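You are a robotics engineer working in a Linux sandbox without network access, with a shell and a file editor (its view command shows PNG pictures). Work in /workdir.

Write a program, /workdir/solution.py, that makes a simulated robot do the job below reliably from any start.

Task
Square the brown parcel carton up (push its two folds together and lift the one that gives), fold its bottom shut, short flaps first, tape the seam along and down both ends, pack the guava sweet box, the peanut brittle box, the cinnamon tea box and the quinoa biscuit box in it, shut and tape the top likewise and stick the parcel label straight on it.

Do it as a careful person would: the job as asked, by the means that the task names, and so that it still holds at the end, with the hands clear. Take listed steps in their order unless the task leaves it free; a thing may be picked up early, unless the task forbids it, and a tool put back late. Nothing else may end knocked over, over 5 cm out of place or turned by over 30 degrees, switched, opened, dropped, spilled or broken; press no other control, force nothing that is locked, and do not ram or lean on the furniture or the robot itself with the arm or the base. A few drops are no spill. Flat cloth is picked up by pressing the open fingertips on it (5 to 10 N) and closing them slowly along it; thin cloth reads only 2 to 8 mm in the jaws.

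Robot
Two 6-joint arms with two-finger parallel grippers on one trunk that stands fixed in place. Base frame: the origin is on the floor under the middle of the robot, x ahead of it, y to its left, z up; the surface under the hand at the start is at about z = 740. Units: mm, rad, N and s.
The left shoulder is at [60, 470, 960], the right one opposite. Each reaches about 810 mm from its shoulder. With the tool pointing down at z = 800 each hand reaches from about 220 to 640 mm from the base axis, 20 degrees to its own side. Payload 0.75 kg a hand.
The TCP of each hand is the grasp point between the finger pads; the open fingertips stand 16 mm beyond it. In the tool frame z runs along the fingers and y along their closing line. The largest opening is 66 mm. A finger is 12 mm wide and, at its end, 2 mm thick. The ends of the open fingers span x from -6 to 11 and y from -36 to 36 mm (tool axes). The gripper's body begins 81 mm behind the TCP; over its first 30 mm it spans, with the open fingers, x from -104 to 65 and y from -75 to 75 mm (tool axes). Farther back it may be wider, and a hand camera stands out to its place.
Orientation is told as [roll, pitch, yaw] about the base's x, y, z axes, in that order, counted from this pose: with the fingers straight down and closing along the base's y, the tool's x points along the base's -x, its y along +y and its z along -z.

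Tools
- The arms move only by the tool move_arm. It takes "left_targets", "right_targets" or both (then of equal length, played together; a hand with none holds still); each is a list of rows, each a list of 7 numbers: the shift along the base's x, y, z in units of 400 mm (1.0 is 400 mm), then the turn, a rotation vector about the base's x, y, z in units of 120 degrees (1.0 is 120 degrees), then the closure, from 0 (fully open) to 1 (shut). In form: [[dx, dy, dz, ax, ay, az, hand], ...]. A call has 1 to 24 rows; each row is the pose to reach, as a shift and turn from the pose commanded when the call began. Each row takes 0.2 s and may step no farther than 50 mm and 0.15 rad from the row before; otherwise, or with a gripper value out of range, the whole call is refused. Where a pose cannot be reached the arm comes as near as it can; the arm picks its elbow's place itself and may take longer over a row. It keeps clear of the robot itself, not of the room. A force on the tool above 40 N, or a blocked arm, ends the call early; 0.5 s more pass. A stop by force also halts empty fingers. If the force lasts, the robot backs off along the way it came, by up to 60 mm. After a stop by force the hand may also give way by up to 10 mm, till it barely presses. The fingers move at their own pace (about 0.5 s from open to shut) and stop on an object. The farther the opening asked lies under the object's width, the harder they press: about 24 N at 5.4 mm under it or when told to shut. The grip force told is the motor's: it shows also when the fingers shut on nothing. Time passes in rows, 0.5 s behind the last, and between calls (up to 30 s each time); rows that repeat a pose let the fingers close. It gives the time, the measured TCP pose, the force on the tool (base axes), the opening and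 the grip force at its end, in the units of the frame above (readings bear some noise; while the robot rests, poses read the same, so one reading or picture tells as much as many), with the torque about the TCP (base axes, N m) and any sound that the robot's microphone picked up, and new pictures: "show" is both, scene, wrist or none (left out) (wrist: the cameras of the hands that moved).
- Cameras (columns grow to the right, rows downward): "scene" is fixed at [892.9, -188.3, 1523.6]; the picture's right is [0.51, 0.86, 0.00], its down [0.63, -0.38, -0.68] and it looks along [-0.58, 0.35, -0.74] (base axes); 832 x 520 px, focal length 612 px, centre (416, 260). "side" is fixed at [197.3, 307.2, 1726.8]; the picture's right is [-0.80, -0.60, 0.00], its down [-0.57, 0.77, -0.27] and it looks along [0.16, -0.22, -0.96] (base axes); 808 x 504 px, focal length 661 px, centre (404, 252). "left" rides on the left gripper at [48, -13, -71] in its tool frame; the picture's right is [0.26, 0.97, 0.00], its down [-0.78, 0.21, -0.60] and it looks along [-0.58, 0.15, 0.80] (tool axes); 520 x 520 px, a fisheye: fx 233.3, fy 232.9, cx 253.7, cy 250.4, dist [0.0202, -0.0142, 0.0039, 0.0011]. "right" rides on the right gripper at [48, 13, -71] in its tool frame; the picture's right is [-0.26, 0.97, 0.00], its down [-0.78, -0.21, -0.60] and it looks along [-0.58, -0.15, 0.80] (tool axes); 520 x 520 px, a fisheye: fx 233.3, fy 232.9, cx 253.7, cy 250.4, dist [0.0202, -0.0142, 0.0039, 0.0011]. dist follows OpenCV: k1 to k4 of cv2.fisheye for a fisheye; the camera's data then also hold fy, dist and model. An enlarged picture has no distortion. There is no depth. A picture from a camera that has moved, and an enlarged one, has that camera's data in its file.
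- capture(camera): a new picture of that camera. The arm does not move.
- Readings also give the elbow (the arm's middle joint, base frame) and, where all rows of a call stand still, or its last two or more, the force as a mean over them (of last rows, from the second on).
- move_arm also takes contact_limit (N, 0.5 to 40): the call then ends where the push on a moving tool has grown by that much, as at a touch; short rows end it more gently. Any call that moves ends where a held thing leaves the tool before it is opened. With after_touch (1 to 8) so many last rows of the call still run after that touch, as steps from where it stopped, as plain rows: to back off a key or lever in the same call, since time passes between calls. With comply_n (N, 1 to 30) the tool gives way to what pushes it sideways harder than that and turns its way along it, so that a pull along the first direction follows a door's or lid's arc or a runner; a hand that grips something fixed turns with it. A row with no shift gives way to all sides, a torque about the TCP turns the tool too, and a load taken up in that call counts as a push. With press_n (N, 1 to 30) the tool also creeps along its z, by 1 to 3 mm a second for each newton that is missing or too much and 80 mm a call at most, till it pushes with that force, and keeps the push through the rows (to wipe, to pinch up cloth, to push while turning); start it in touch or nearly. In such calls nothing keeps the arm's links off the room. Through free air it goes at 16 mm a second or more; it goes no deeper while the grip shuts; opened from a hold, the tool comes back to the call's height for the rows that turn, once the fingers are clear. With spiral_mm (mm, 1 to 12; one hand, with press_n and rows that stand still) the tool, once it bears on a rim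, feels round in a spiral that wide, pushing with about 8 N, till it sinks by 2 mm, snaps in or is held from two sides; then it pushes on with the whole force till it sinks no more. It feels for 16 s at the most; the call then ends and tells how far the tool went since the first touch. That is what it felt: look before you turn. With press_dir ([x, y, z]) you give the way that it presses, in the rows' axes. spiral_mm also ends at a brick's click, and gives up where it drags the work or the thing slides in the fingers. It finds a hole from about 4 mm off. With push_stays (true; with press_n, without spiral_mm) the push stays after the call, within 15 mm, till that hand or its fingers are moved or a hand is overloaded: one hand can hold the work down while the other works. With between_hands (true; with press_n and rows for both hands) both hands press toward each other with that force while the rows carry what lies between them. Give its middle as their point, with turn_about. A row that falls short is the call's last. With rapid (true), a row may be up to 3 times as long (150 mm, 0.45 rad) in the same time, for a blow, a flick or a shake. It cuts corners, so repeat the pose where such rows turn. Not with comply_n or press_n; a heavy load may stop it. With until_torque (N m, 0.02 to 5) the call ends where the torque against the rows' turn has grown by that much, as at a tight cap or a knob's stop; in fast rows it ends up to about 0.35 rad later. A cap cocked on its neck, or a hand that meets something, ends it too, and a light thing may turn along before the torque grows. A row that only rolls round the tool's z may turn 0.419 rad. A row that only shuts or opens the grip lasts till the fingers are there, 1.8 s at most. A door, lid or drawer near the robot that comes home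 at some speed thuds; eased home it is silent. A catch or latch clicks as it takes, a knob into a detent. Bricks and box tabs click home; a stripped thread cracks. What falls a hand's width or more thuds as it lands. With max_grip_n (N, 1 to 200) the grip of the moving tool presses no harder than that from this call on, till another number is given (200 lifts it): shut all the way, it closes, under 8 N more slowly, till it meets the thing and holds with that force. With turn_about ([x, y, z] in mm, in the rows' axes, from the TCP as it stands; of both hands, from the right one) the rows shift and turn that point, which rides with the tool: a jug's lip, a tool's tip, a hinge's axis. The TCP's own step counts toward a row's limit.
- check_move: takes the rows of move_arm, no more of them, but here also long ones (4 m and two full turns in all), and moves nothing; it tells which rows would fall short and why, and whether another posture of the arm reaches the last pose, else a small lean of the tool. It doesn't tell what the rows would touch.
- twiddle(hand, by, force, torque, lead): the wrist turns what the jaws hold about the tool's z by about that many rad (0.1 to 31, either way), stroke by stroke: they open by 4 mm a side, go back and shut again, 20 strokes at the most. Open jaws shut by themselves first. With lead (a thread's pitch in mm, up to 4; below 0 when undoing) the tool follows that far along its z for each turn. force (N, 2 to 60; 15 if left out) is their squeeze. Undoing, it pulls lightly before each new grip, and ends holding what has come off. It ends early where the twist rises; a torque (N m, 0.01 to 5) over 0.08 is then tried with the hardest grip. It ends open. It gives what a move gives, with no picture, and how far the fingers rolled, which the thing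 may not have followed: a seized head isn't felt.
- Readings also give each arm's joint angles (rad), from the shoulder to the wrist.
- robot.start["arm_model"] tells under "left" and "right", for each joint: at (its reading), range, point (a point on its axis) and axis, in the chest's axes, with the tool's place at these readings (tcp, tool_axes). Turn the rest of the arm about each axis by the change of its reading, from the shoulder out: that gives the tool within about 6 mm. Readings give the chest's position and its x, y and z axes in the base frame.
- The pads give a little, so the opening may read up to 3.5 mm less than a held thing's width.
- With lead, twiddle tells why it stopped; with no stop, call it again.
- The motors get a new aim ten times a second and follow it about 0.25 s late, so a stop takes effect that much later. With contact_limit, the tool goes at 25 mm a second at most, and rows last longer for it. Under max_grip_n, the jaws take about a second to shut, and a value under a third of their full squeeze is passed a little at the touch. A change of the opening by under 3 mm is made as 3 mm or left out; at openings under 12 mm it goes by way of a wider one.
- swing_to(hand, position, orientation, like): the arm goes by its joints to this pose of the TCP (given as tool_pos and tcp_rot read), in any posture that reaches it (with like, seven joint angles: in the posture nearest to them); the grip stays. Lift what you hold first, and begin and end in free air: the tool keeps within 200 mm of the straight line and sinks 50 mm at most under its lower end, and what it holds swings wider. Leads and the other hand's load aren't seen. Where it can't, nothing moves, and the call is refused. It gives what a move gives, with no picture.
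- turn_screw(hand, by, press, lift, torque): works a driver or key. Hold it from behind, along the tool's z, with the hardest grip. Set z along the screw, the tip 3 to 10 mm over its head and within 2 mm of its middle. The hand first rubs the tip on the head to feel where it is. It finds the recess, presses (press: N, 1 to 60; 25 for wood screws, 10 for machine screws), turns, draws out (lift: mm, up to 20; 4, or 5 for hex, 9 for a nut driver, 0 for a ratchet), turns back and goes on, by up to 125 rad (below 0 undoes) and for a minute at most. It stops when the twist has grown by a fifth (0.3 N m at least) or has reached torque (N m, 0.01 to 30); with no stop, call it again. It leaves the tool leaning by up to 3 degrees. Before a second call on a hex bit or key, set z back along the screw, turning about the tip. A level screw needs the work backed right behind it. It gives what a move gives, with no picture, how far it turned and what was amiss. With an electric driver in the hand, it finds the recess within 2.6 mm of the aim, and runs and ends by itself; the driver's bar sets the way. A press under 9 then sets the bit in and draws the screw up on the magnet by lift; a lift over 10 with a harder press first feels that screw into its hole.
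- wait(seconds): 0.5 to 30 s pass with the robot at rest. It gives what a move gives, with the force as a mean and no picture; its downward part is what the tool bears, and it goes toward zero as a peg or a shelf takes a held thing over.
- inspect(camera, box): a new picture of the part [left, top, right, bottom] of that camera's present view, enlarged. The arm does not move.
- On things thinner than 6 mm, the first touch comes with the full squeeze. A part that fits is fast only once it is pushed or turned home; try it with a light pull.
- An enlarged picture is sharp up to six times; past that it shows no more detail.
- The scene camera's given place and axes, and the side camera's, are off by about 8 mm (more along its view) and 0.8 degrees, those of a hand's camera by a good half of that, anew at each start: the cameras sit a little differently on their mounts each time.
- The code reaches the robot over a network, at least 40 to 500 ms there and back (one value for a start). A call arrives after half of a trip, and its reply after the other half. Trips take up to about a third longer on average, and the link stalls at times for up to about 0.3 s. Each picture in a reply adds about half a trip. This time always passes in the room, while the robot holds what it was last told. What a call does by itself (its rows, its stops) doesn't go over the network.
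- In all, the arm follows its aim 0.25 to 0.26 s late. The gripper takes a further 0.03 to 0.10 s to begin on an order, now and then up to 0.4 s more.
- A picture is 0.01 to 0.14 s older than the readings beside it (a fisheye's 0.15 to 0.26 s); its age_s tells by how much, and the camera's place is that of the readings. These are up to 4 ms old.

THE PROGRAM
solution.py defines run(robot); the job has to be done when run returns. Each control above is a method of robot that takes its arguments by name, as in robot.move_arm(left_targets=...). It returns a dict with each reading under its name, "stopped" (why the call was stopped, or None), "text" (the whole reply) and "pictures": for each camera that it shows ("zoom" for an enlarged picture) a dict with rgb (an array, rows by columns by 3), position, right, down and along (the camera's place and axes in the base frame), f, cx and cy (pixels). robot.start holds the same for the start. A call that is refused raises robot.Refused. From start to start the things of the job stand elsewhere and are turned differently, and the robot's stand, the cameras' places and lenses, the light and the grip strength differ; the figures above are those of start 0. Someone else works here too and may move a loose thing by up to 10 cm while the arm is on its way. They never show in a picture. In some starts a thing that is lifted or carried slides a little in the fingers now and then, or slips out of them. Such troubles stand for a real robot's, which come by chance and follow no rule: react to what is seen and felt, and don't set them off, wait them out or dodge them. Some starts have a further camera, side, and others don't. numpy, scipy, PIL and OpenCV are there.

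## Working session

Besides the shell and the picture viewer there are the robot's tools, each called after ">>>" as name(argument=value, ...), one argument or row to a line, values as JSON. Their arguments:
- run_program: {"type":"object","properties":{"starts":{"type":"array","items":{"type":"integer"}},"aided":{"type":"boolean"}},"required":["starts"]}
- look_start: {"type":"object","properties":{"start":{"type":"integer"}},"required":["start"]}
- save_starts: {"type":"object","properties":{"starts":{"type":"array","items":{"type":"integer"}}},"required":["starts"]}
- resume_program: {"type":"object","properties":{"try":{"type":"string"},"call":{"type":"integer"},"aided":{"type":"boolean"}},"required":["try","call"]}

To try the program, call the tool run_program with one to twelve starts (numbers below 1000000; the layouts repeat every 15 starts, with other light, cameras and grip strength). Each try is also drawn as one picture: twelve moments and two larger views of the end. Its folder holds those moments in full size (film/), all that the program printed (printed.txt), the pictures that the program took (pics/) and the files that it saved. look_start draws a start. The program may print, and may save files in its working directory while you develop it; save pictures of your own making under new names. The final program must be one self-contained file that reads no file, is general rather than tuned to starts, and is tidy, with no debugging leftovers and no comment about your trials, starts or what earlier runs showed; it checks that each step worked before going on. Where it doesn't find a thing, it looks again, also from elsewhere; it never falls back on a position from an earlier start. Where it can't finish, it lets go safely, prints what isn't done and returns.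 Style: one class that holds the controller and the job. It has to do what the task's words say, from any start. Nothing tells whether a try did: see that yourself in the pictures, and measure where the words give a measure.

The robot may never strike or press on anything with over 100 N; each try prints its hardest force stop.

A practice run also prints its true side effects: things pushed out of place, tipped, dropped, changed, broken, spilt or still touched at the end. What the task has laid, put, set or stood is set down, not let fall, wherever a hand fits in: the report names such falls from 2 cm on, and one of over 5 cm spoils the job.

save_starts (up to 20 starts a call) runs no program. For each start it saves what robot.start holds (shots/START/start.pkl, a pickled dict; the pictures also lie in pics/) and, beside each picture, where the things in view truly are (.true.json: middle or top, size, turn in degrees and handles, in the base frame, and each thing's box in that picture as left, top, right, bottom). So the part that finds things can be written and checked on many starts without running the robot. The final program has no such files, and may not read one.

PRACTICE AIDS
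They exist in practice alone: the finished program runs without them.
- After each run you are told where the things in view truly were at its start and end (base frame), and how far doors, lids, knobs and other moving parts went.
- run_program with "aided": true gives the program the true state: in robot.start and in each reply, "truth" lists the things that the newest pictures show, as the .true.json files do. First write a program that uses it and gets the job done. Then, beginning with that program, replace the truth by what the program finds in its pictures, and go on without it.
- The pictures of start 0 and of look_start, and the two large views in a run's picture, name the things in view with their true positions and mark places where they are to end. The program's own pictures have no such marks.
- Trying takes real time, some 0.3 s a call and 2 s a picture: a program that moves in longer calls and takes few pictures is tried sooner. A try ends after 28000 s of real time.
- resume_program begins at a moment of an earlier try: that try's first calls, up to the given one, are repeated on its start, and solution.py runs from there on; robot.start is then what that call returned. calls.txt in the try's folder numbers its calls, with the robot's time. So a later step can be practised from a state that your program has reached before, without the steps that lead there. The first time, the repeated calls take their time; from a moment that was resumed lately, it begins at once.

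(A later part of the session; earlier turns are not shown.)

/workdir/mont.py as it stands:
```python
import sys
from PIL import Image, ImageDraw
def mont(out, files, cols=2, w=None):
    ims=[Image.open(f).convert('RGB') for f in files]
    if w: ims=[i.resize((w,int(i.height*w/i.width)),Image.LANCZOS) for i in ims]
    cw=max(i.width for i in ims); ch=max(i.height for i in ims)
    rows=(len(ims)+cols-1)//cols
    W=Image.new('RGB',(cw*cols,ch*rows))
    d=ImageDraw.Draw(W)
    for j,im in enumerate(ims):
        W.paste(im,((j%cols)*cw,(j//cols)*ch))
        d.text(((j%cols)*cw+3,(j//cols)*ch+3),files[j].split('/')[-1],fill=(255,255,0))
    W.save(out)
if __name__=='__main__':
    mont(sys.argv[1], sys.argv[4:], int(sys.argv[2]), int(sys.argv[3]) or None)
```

```bash
cd /workdir; for k in 0 3 4 10; do echo "-- $k"; sed -n '/== 7/,$p' runs/074_start$k/log.txt | grep -E "tape|hold" | head -14 | cut -c1-130; done; sed -n '/== 7/,$p' runs/074_start13/log.txt | cut -c1-150
```

```text
-- 0
 213 == 7 tape the bottom t=563/602
 228   hold [ 2.5 -1.6 54.6 -1.2] 7263 handle [-4.4 -0.9  0.2] centre [2.4 1.2 1.4]
 234   hold [ 2.8 -1.9 54.6 -1. ] 7008 handle [-3.3 -0.7  0. ] centre [3.  0.8 0.6]
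 248   hold [ 1.8 -1.9 54.6 -2.1] 6783 handle [-5.9 -0.9  1. ] centre [0.7 1.2 1.4]
 273   tape False 42 37 31 25 19 11 4 1 5 11 15 20 24 28 32 35 37 35 33 30 21
 273   tape False 0 2 2 8
 275   tape True 88 89 91 91 95 96 98 97 96 97 97 95 96 97 96 96 96 93 92 93 92
 275   tape True 91 91 92 91
 287   hold [-0.2 -1.6 53.1 -1.1] 7160 handle [-4.8 -1.1  2.6] centre [1.1 1.  1.7]
 293   hold [-0.2 -1.6 53.1 -0.9] 6966 handle [-5.1 -0.9  1.9] centre [2.  0.9 1.2]
 307   hold [ 0.5 -2.9 53.1 -2.1] 6865 handle [-5.6 -1.6  1.5] centre [0.9 1.2 1.2]
 332   tape False 42 34 30 23 17 10 4 0 7 12 17 22 26 29 32 35 36 35 34 29 19
 332   tape False 1 2 1 26
 334   tape True 90 90 90 92 95 98 98 97 97 99 97 96 96 97 96 96 95 94 92 95 92
-- 3
 187 == 7 tape the bottom t=421/478
 203   hold [ 7.   0.2 54.5 -1.8] 7564 handle [-0.2  0.2 -6.2] centre [ 6.1  3.1 -3.1]
 209   hold [ 6.8  0.2 54.5 -1.8] 7492 handle [ 0.  1. -6.] centre [ 6.   3.4 -2.4]
 223   hold [ 7.  -0.4 54.5 -1.9] 7556 handle [-0.9 -3.4 -5.1] centre [ 5.6 -0.9 -1.5]
 249   tape False 46 41 38 34 30 24 19 12 5 4 5 1 9 14 19 23 26 27 26 23 15
 249   tape False 0 1 0 7
 251   tape True 82 84 86 83 93 96 98 101 102 101 97 99 97 94 91 88 88 86 83 84 84
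 251   tape True 88 96 93 91
 264   hold [ 8.  -1.  52.1 -1.5] 8504 handle [ 0.6  0.1 -8.1] centre [ 7.2  2.5 -3.6]
 270   hold [ 9.5 -1.8 52.1 -1.1] 8285 handle [ 2.6  0.4 -8.4] centre [ 9.3  2.5 -4.8]
 283   hold [ 9.5 -2.1 52.1 -2.1] 8439 handle [ 1.3 -3.1 -7.2] centre [ 7.7 -0.6 -2.8]
 309   tape False 46 41 39 35 31 24 18 10 4 4 5 3 10 16 21 25 28 29 29 26 18
 309   tape False 1 0 0 7
 311   tape True 84 85 86 94 100 105 105 106 104 102 100 98 98 96 92 87 85 87 80 85 84
-- 4
 181 == 7 tape the bottom t=411/460
 197   hold [ 3.5 -2.1 50.  -0.5] 9507 handle [-2.5  0.2 -3.9] centre [ 4.1  0.4 -0.3]
 203   hold [-4.  -0.9 50.  -1.8] 8046 handle [-4.6 -0.3 -1.1] centre [1.5 1.6 0.7]
 217   hold [-3.5 -0.9 50.  -1. ] 8231 handle [-5.1  0.7 -0.8] centre [1.8 1.2 1.1]
 242   tape False 48 44 43 39 35 30 26 20 13 8 2 0 5 10 13 16 18 17 16 12 6
 242   tape False 2 2 1 19
 244   tape True 94 93 93 94 95 94 95 94 94 92 90 90 89 88 88 87 83 83 82 81 82
 244   tape True 56 66 55 60
 256   hold [ 7.5 -6.2 46.  -0.5] 10664 handle [ 1.3  0.3 -9.4] centre [ 8.4  1.1 -3.2]
 262   hold [ 6.5 -4.8 45.8 -1.5] 10650 handle [ 0.1 -0.9 -8.7] centre [ 6.7  1.2 -2.4]
 276   hold [ 6.2 -4.1 45.8 -1.5] 10879 handle [-0.6 -0.5 -7.1] centre [ 6.1  1.3 -1.1]
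 301   tape False 48 44 42 38 35 30 25 20 14 7 1 2 7 11 14 17 18 18 17 13 6
 301   tape False 2 1 1 15
 303   tape True 94 95 93 92 94 93 94 94 93 93 93 91 90 90 88 86 86 85 82 82 82
-- 10
 180 == 7 tape the bottom t=397/447
 196   hold [ 4.8  1.  54.  -0.6] 7919 handle [-4.5 -2.5 -0.1] centre [ 2.1 -0.3  2.2]
 202   hold [ 6.2  0.2 54.  -0.5] 7887 handle [-2.5 -1.1 -1.4] centre [4.1 0.8 1. ]
 216   hold [ 5.8  0.8 54.  -1.2] 7965 handle [-4.3 -1.3  0.6] centre [2.3 0.9 1. ]
 242   tape False 17 12 9 6 2 0 2 5 1 4 9 14 20 23 25 25 25 23 21 16 6
 242   tape False 0 0 1 39
 244   tape True 87 88 88 89 89 87 86 87 86 85 83 83 82 81 80 80 80 77 74 72 73
 244   tape True 60 60 64 63
 257   hold [ 4.8  0.9 55.  -0.5] 7573 handle [-3.3 -1.9  0.3] centre [ 2.8 -0.1  2.3]
 263   hold [ 2.2  0.6 54.5 -1.2] 7192 handle [-3.4 -0.7 -0.1] centre [3.2 1.4 0.8]
 277   hold [ 2.8  0.1 54.8 -1.2] 7297 handle [-4.5 -1.2 -0.9] centre [3.1 0.8 1.4]
 303   tape False 17 11 9 6 3 0 3 6 1 3 10 15 19 23 25 26 26 24 21 16 6
 303   tape False 0 0 0 48
 305   tape True 88 88 89 88 89 88 88 87 87 86 84 84 84 81 81 79 79 77 74 72 71
 173 == 7 tape the bottom t=409/456
 177   loca carton 1 [422.  256.5 -13. ] moved [ 0.   1.2 -0.2] err [ 1.   1.5 -0.6] q69 s98 wall 89/89 b:88,88,48,53 t:?,-0,-1,?
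 179   loca gun 0 [440.  524.5  11. ] moved [0.2 4.  1. ] err [ 1.1  4.1 -1. ] q90 s87 
 182   conf gun 0 [437.8 517.5  11.8] moved [-2.2 -7.   0.8] err [-1.2 -2.9 -0.2] q89 s95 
 189   hold [ 9.5  1.  55.  -3.2] 7140 handle [-1.7 -3.4  0.4] centre [4.  1.8 3.1]
 195   hold [ 9.5  1.5 54.5 -3.8] 7102 handle [-1.5 -2.7 -1. ] centre [4.1 4.  1.7]
 208   hold [ 8.8  1.  54.5 -3.9] 6740 handle [-3.  -5.4 -4.1] centre [ 2.5  1.6 -1.1]
 232   loca carton 0 [423.  255.8 -12.1] moved [ 1.  -0.8  0.9] err [ 2.8  0.2 -0. ] q72 s98 wall 89/89 b:90,90,90,90 t:?,0,-0,?
 234   tape False 48 45 40 39 30 26 18 10 2 1 6 10 14 16 19 20 20 19 17 13 5
 234   tape True 77 78 76 81
 236   tape True 82 85 86 88 89 91 94 94 94 93 91 91 90 90 91 90 88 87 84 83 80
 236   tape True 87 84 83 84
 236 == 8 lay it on its side t=583/642
 240   loca carton 0 [423.5 258.2 -12.6] moved [ 0.5  2.5 -0.5] err [ 3.3  2.7 -0.5] q72 s98 wall 89/89 b:90,90,90,90 t:?,0,-0,?
 256   loca carton 1 [426.5 260.2 -11.2] moved [3.  2.  1.4] err [3.  3.  1.6] q62 s97 wall 89/89 b:90,90,90,90 t:0,0,-0,1
 256 == 9 stand it upright t=635/691
 260   loca carton 0 [426.8 259.8 -11.8] moved [ 0.2 -0.5 -0.5] err [3.2 2.6 1.1] q61 s97 wall 89/89 b:90,?,90,90 t:0,0,-0,1
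 265   conf carton 0 [425.8 253.8 -18.2] moved [-1.  -6.  -6.5] err [ 2.2 -3.5 -5.4] q69 s94 wall 89/89 b:?,90,90,90 t:0,0,-0,1
 277   loca carton 1 [433.  326.5 -11.1] moved [ 3.  -1.5  0.9] err [3.2 2.7 0.3] q67 s98 wall 89/89 b:?,90,?,90 t:0,-0,-0,1
 277 == 10 pack the guava sweet box t=683/735
 281   loca carton 0 [431.8 326.5 -11.6] moved [-1.2  0.  -0.5] err [ 2.   2.7 -0.2] q69 s98 wall 89/89 b:?,90,?,90 t:0,-0,-0,1
 284   loca guava  1 [ 458.8 -311.5   86.9] moved [12.5 -0.2 -1.8] err [11.8 -0.5 -1.1] q57 s44 
 288   conf guava  0 [ 444.5 -311.    88.5] moved [-14.2   0.5   1.6] err [-2.5  0.   0.5] q79 s82 
 288 TROUBLE the guava sweet box has moved [('<lambda>', 1573), ('pack', 1422), ('hand_over', 1446)]
 293   loca carton 0 [432.8 327.2 -11.1] moved [1.  0.8 0.5] err [3.  3.5 0.3] q68 s98 wall 89/89 b:?,90,?,90 t:0,-0,-0,1
 296   loca guava  1 [ 450.5 -311.2   87.1] moved [ 6.  -0.2 -1.4] err [ 3.5 -0.2 -0.9] q74 s78 
 300   conf guava  0 [ 445.  -311.2   88.2] moved [-5.5  0.   1.1] err [-2.  -0.2  0.2] q74 s87 
 313   loca carton 0 [432.5 326.8 -11.1] moved [-0.2 -0.5  0. ] err [2.7 3.  0.3] q68 s98 wall 89/89 b:?,90,?,90 t:0,-0,-0,1
 317   loca guava  1 [385.   69.2 100.4] moved [ 0.  -0.8  0.4] err [1.  0.2 0.4] q75 s74 
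 320   conf guava  0 [383.5  68.5  98.6] moved [-1.5 -0.8 -1.8] err [-0.5 -0.5 -1.4] q71 s95 
 329 == 11 pack the peanut brittle box t=808/853
 334   loca carton 0 [436.5 328.2 -11.6] moved [ 4.   1.5 -0.5] err [ 2.5  3.5 -0.7] q70 s94 wall 89/89 b:?,90,?,90 t:0,-0,-1,-1
 337   loca peanut 1 [ 459.8 -197.8   87.9] moved [ 9.5  1.5 -0.2] err [ 8.8  1.2 -0.1] q60 s69 
 341   conf peanut 0 [ 448.5 -198.    87.8] moved [-11.2  -0.2  -0.1] err [-2.5  1.  -0.2] q84 s92 
 341 TROUBLE the peanut brittle box has moved [('<lambda>', 1573), ('pack', 1422), ('hand_over', 1446)]
 346   loca carton 0 [436.5 326.8 -10.8] moved [ 0.  -1.5  0.9] err [2.5 2.  0.1] q67 s94 wall 89/89 b:?,90,?,90 t:0,-0,-1,-1
 349   loca peanut 1 [ 456.5 -197.5   88. ] moved [8.  0.5 0.2] err [5.5 1.5 0. ] q66 s71 
 352   conf peanut 0 [ 450.5 -199.5   88.4] moved [-6.  -2.   0.4] err [-0.5 -0.5  0.4] q78 s89 
 367   loca carton 0 [436.  328.5 -11.5] moved [-0.5  1.8 -0.8] err [ 2.   3.7 -0.6] q70 s95 wall 89/89 b:?,90,?,90 t:0,-0,-1,-1
 371   loca peanut 1 [385.   96.   97.9] moved [ 0.   6.  -2.1] err [0.  1.  0.9] q89 s75 
 374   conf peanut 0 [384.5  94.   97.4] moved [-0.5 -2.  -0.5] err [-0.5 -1.   0.4] q78 s86 
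 383 == 12 pack the cinnamon tea box t=952/985
 388   loca carton 0 [437.5 326.5 -10.5] moved [ 1.5 -2.   1. ] err [2.7 2.5 0.1] q71 s93 wall 89/89 b:?,90,90,90 t:0,-0,-1,-1
 391   loca cinnam 1 [ 373.2 -307.5   90.2] moved [13.   0.8  1.9] err [12.2  0.5  2.2] q52 s81 
 395   conf cinnam 0 [ 357.8 -307.8   88. ] moved [-15.5  -0.2  -2.2] err [-3.2  0.2  0. ] q80 s96 
 395 TROUBLE the cinnamon tea box has moved [('<lambda>', 1573), ('pack', 1422), ('hand_over', 1446)]
 400   loca carton 0 [437.5 325.5 -10.5] moved [ 0. -1.  0.] err [2.8 1.5 0.1] q70 s93 wall 89/89 b:?,90,?,90 t:0,-0,-1,-1
 403   loca cinnam 1 [ 366.5 -307.    90.1] moved [8.8 0.8 2.1] err [5.5 1.  2.1] q73 s80 
 407   conf cinnam 0 [ 358.8 -308.    87.4] moved [-7.8 -1.  -2.8] err [-2.2  0.  -0.6] q77 s96 
 407 TROUBLE the cinnamon tea box has moved [('<lambda>', 1573), ('pack', 1422), ('hand_over', 1446)]
 412   loca carton 0 [437.8 326.  -10.5] moved [0.2 0.5 0. ] err [3.  2.  0.1] q69 s93 wall 89/89 b:?,90,?,90 t:0,-0,-1,-1
 415   loca cinnam 1 [ 372.2 -307.5   92.5] moved [13.5  0.5  5.1] err [11.2  0.5  4.5] q46 s81 
 419   conf cinnam 0 [ 358.2 -308.2   88.5] moved [-14.   -0.8  -4. ] err [-2.8 -0.2  0.5] q79 s96 
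 419 TROUBLE the cinnamon tea box has moved [('<lambda>', 1573), ('pack', 1422), ('hand_over', 1446)]
 424   loca carton 0 [437.5 327.5 -10.8] moved [-0.2  1.5 -0.2] err [ 2.8  3.5 -0.1] q71 s93 wall 89/89 b:?,90,?,90 t:0,-0,-1,-1
 427   loca cinnam 1 [ 365.2 -307.2   88.1] moved [ 7.   1.  -0.4] err [4.2 0.8 0.1] q80 s80 
 431   conf cinnam 0 [ 359.2 -307.8   87.9] moved [-6.  -0.5 -0.2] err [-1.8  0.2 -0.1] q77 s96 
 444   loca carton 0 [438.  326.8 -10.8] moved [ 0.5 -0.8  0. ] err [ 3.3  2.7 -0.1] q70 s93 wall 89/89 b:?,90,?,90 t:0,-0,-1,-1
 448   loca cinnam 1 [387.  72. 102.] moved [2. 2. 2.] err [1. 0. 2.] q74 s82 
 451   conf cinnam 0 [385.   71.   99.5] moved [-2.  -1.  -2.5] err [-1.  -1.  -0.5] q70 s90 
 460 == 13 pack the quinoa biscuit box t=1143/1153
 465   loca carton 0 [441.2 326.2 -10.8] moved [ 3.2 -0.5  0. ] err [3.  2.3 0.1] q70 s91 wall 89/89 b:?,90,?,90 t:0,-0,-1,-1
 468   loca quinoa 1 [ 370.  -193.8   88.5] moved [5.8 2.  0.4] err [5.  2.2 0.5] q73 s80 
 471   conf quinoa 0 [ 364.5 -195.5   88. ] moved [-5.5 -1.8 -0.5] err [-0.5  0.5  0. ] q71 s91 
 486   loca carton 0 [441.2 326.8 -10.6] moved [0.  0.5 0.1] err [3.  2.8 0.2] q70 s91 wall 89/89 b:?,90,?,90 t:0,-0,-1,-1
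 490   loca quinoa 1 [386.   94.5  97.6] moved [ 1.   4.5 -2.4] err [ 0.  -0.5  0.6] q85 s90 
 493   conf quinoa 0 [385.5  93.2  96.4] moved [-0.5 -1.2 -1.2] err [-0.5 -1.8 -0.6] q71 s91 
 502 == 14 fold the top's short flaps t=1257/1258
 508   loca carton 0 [444.8 322.5  -9. ] moved [ 3.5 -4.2  1.6] err [2.8 1.7 0.2] q69 s89 wall 89/89 b:?,90,90,90 t:0,-0,-2,-1
 518   loca carton 0 [416.5 258.8 -10.8] moved [1.5 0.8 1.2] err [ 2.2 -0.   0.7] q71 s90 wall 89/89 b:?,90,?,90 t:-0,-0,-1,-1
 532   loca carton 1 [417.  261.2 -11.5] moved [ 0.5  2.5 -0.8] err [ 2.7  2.5 -0.1] q71 s91 wall 89/89 b:?,90,?,90 t:47,48,-1,-1
 532 == 15 crease the top's left flap t=1339/1328
 536   loca carton 0 [416.5 261.5 -11.4] moved [-0.5  0.2  0.1] err [2.2 2.7 0.1] q69 s92 wall 89/89 b:?,90,?,90 t:47,48,-1,-1
 540 !! stopped in row 9 (left hand): the held thing left the tool; the commanded pose is now the measured one
 540 TROUBLE a move was cut short (stopped in row 9 (left hand): the held thing left the tool; the commanded pose is now the measured one) [('<lambda>
 540 FAILED crease the top's left flap 
 540 END stage 15 t=1355
```

```bash
cd /workdir && for k in 0 3 13; do grep -E "tape_left" runs/074_start$k/moves.txt | sed 's/  */ /g; s/\[ /[/g' | sed -n '2,8p' | cut -c1-130; done; grep -E "crease" runs/074_start13/moves.txt | sed 's/  */ /g; s/\[ /[/g' | cut -c1-130; python mont.py v/m.png 4 400 runs/074_start13/film/*.png
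```

```text
232 tape_left 1330 | r [-0.5 -87.8 6.1] lag [-0.4 0.2 4. ] F [-1. -3. 16.2] w 46.3 
233 tape_left 1333 | l [8. 317.4 2.8] lag [-0.4 -0.8 1.3] F [-3.3 -4.4 -2.2] w 21.6 
235 tape_left 1335 heard: rip | l [8.1 296.2 0.6] lag [-0.7 0.1 -0.7] F [2.5 9. -7.1] w 21.6 
236 tape_left 1336 | l [7.1 290.4 44.7] lag [-1.4 -5.5 -2.7] F [1.3 5.5 -7.9] w 21.8 
237 tape_left 1337 | l [8.4 255.8 145.3] lag [-0.4 0.5 0.5] F [5.1 5.1 -3.6] w 21.8 
238 tape_left 1337 | l [8.4 162.5 191.1] lag [-0.4 0.2 -1.8] F [1.9 1.2 -6.4] w 21.8 
239 tape_left 1338 heard: snap, rip | l [7.1 161.6 182.9] lag [-1.8 -0.7 -0.2] F [4. 2.7 3.7] w 21.8 
207 tape_left 1330 | r [-0.5 -87.2 7.4] lag [-0.6 0.7 5.3] F [-0.5 0.2 15.9] w 46.2 
208 tape_left 1333 | l [7.3 313.7 3.3] lag [0.6 -0.1 1.9] F [-2.8 -3.8 -2.4] w 21.7 
210 tape_left 1335 heard: rip | l [6.5 289.9 1.2] lag [-0.1 -2.1 -0.1] F [2.1 7. -7.2] w 21.7 
211 tape_left 1336 | l [6.2 284.8 44. ] lag [-0.2 -7.1 -3.4] F [1.4 4. -7.7] w 21.7 
212 tape_left 1337 | l [7.1 251.3 142.8] lag [0.3 -0.6 -0.2] F [4.1 4.8 -3.9] w 21.7 
213 tape_left 1337 | l [7.5 159. 189.6] lag [0.8 -1.1 -0.1] F [2. 0.6 -5.5] w 21.7 
214 tape_left 1338 heard: snap, rip | l [6. 159. 180.9] lag [-0.8 -1. 1.1] F [3.2 2.6 4.2] w 21.7 
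193 tape_left 1330 | r [-0.3 -87.4 6.1] lag [-0.3 0.5 4. ] F [0.5 2. 16.2] w 45.9 
194 tape_left 1333 | l [6.1 312.7 3.3] lag [0.3 1.5 1.9] F [-2.9 -4. -2.3] w 21.6 
196 tape_left 1335 heard: rip | l [4.6 291.4 0.7] lag [-1. 2. -0.9] F [2.9 9.6 -7.9] w 21.6 
197 tape_left 1336 | l [4.5 285.6 45.4] lag [-0.8 -3.6 -2.2] F [1.9 6. -8.9] w 21.6 
198 tape_left 1337 heard: rip | l [5.9 159.7 187.3] lag [0.4 1.4 -0.3] F [1.3 1. -6.5] w 21.6 
199 tape_left 1338 heard: rip | l [3.9 160.1 175.8] lag [-1.5 1.7 -1.7] F [1.6 1.3 2.5] w 21.6 
200 tape_left 1339 heard: rip | l [5.2 75.8 189.2] lag [-0.4 1.8 3. ] F [0.4 0.7 0.7] w 21.6 
101 crease_short 1172 | l [34.5 97.6 52.1] lag [-0.4 0.1 0.1] F [-0.5 -0.4 2.3] w 54.9 
102 crease_short 1173 | l [34.3 94. -11.4] lag [-0.6 -1.5 -0.4] F [-1.1 0.2 6.1] w 54.9 
103 crease_short 1176 | l [33.2 97. -36.2] lag [-1.7 -1.5 -2.2] F [1. -1.3 5.7] w 29.7 
104 crease_short 1178 | l [34.3 97.3 104.2] lag [-0.7 -0.2 -0.8] F [2.2 -1.8 -2.8] w 54.6 
110 crease_short 1172 | l [34.9 -96.8 51.7] lag [-0.1 0.7 -0.3] F [-0. -0.6 1.7] w 54.6 
111 crease_short 1173 | l [33.7 -94.3 -12.8] lag [-1.2 1.1 -1.8] F [0.6 -0.4 4.9] w 54.9 
112 crease_short 1176 | l [32.5 -96.1 -37.4] lag [-2.3 2.3 -3.4] F [-3.1 2.2 5. ] w 31.2 
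113 crease_short 1178 | l [34.6 -96.6 103.2] lag [-0.3 0.9 -1.8] F [1. -0.3 -2.8] w 55.2 
538 crease_short 1172 | l [34. 98.6 51.6] lag [-1. 1. -0.4] F [0.8 0.1 1.4] w 54.9 
539 crease_short 1173 | l [33.7 93.2 -11.1] lag [-1.2 -2.3 -0.1] F [0. 0. 5.4] w 54.9 
540 crease_short 1176 | l [34.4 96.9 -28.6] lag [0. 0. 0.] F [-2. 2.4 4.6] w 30.3 
```

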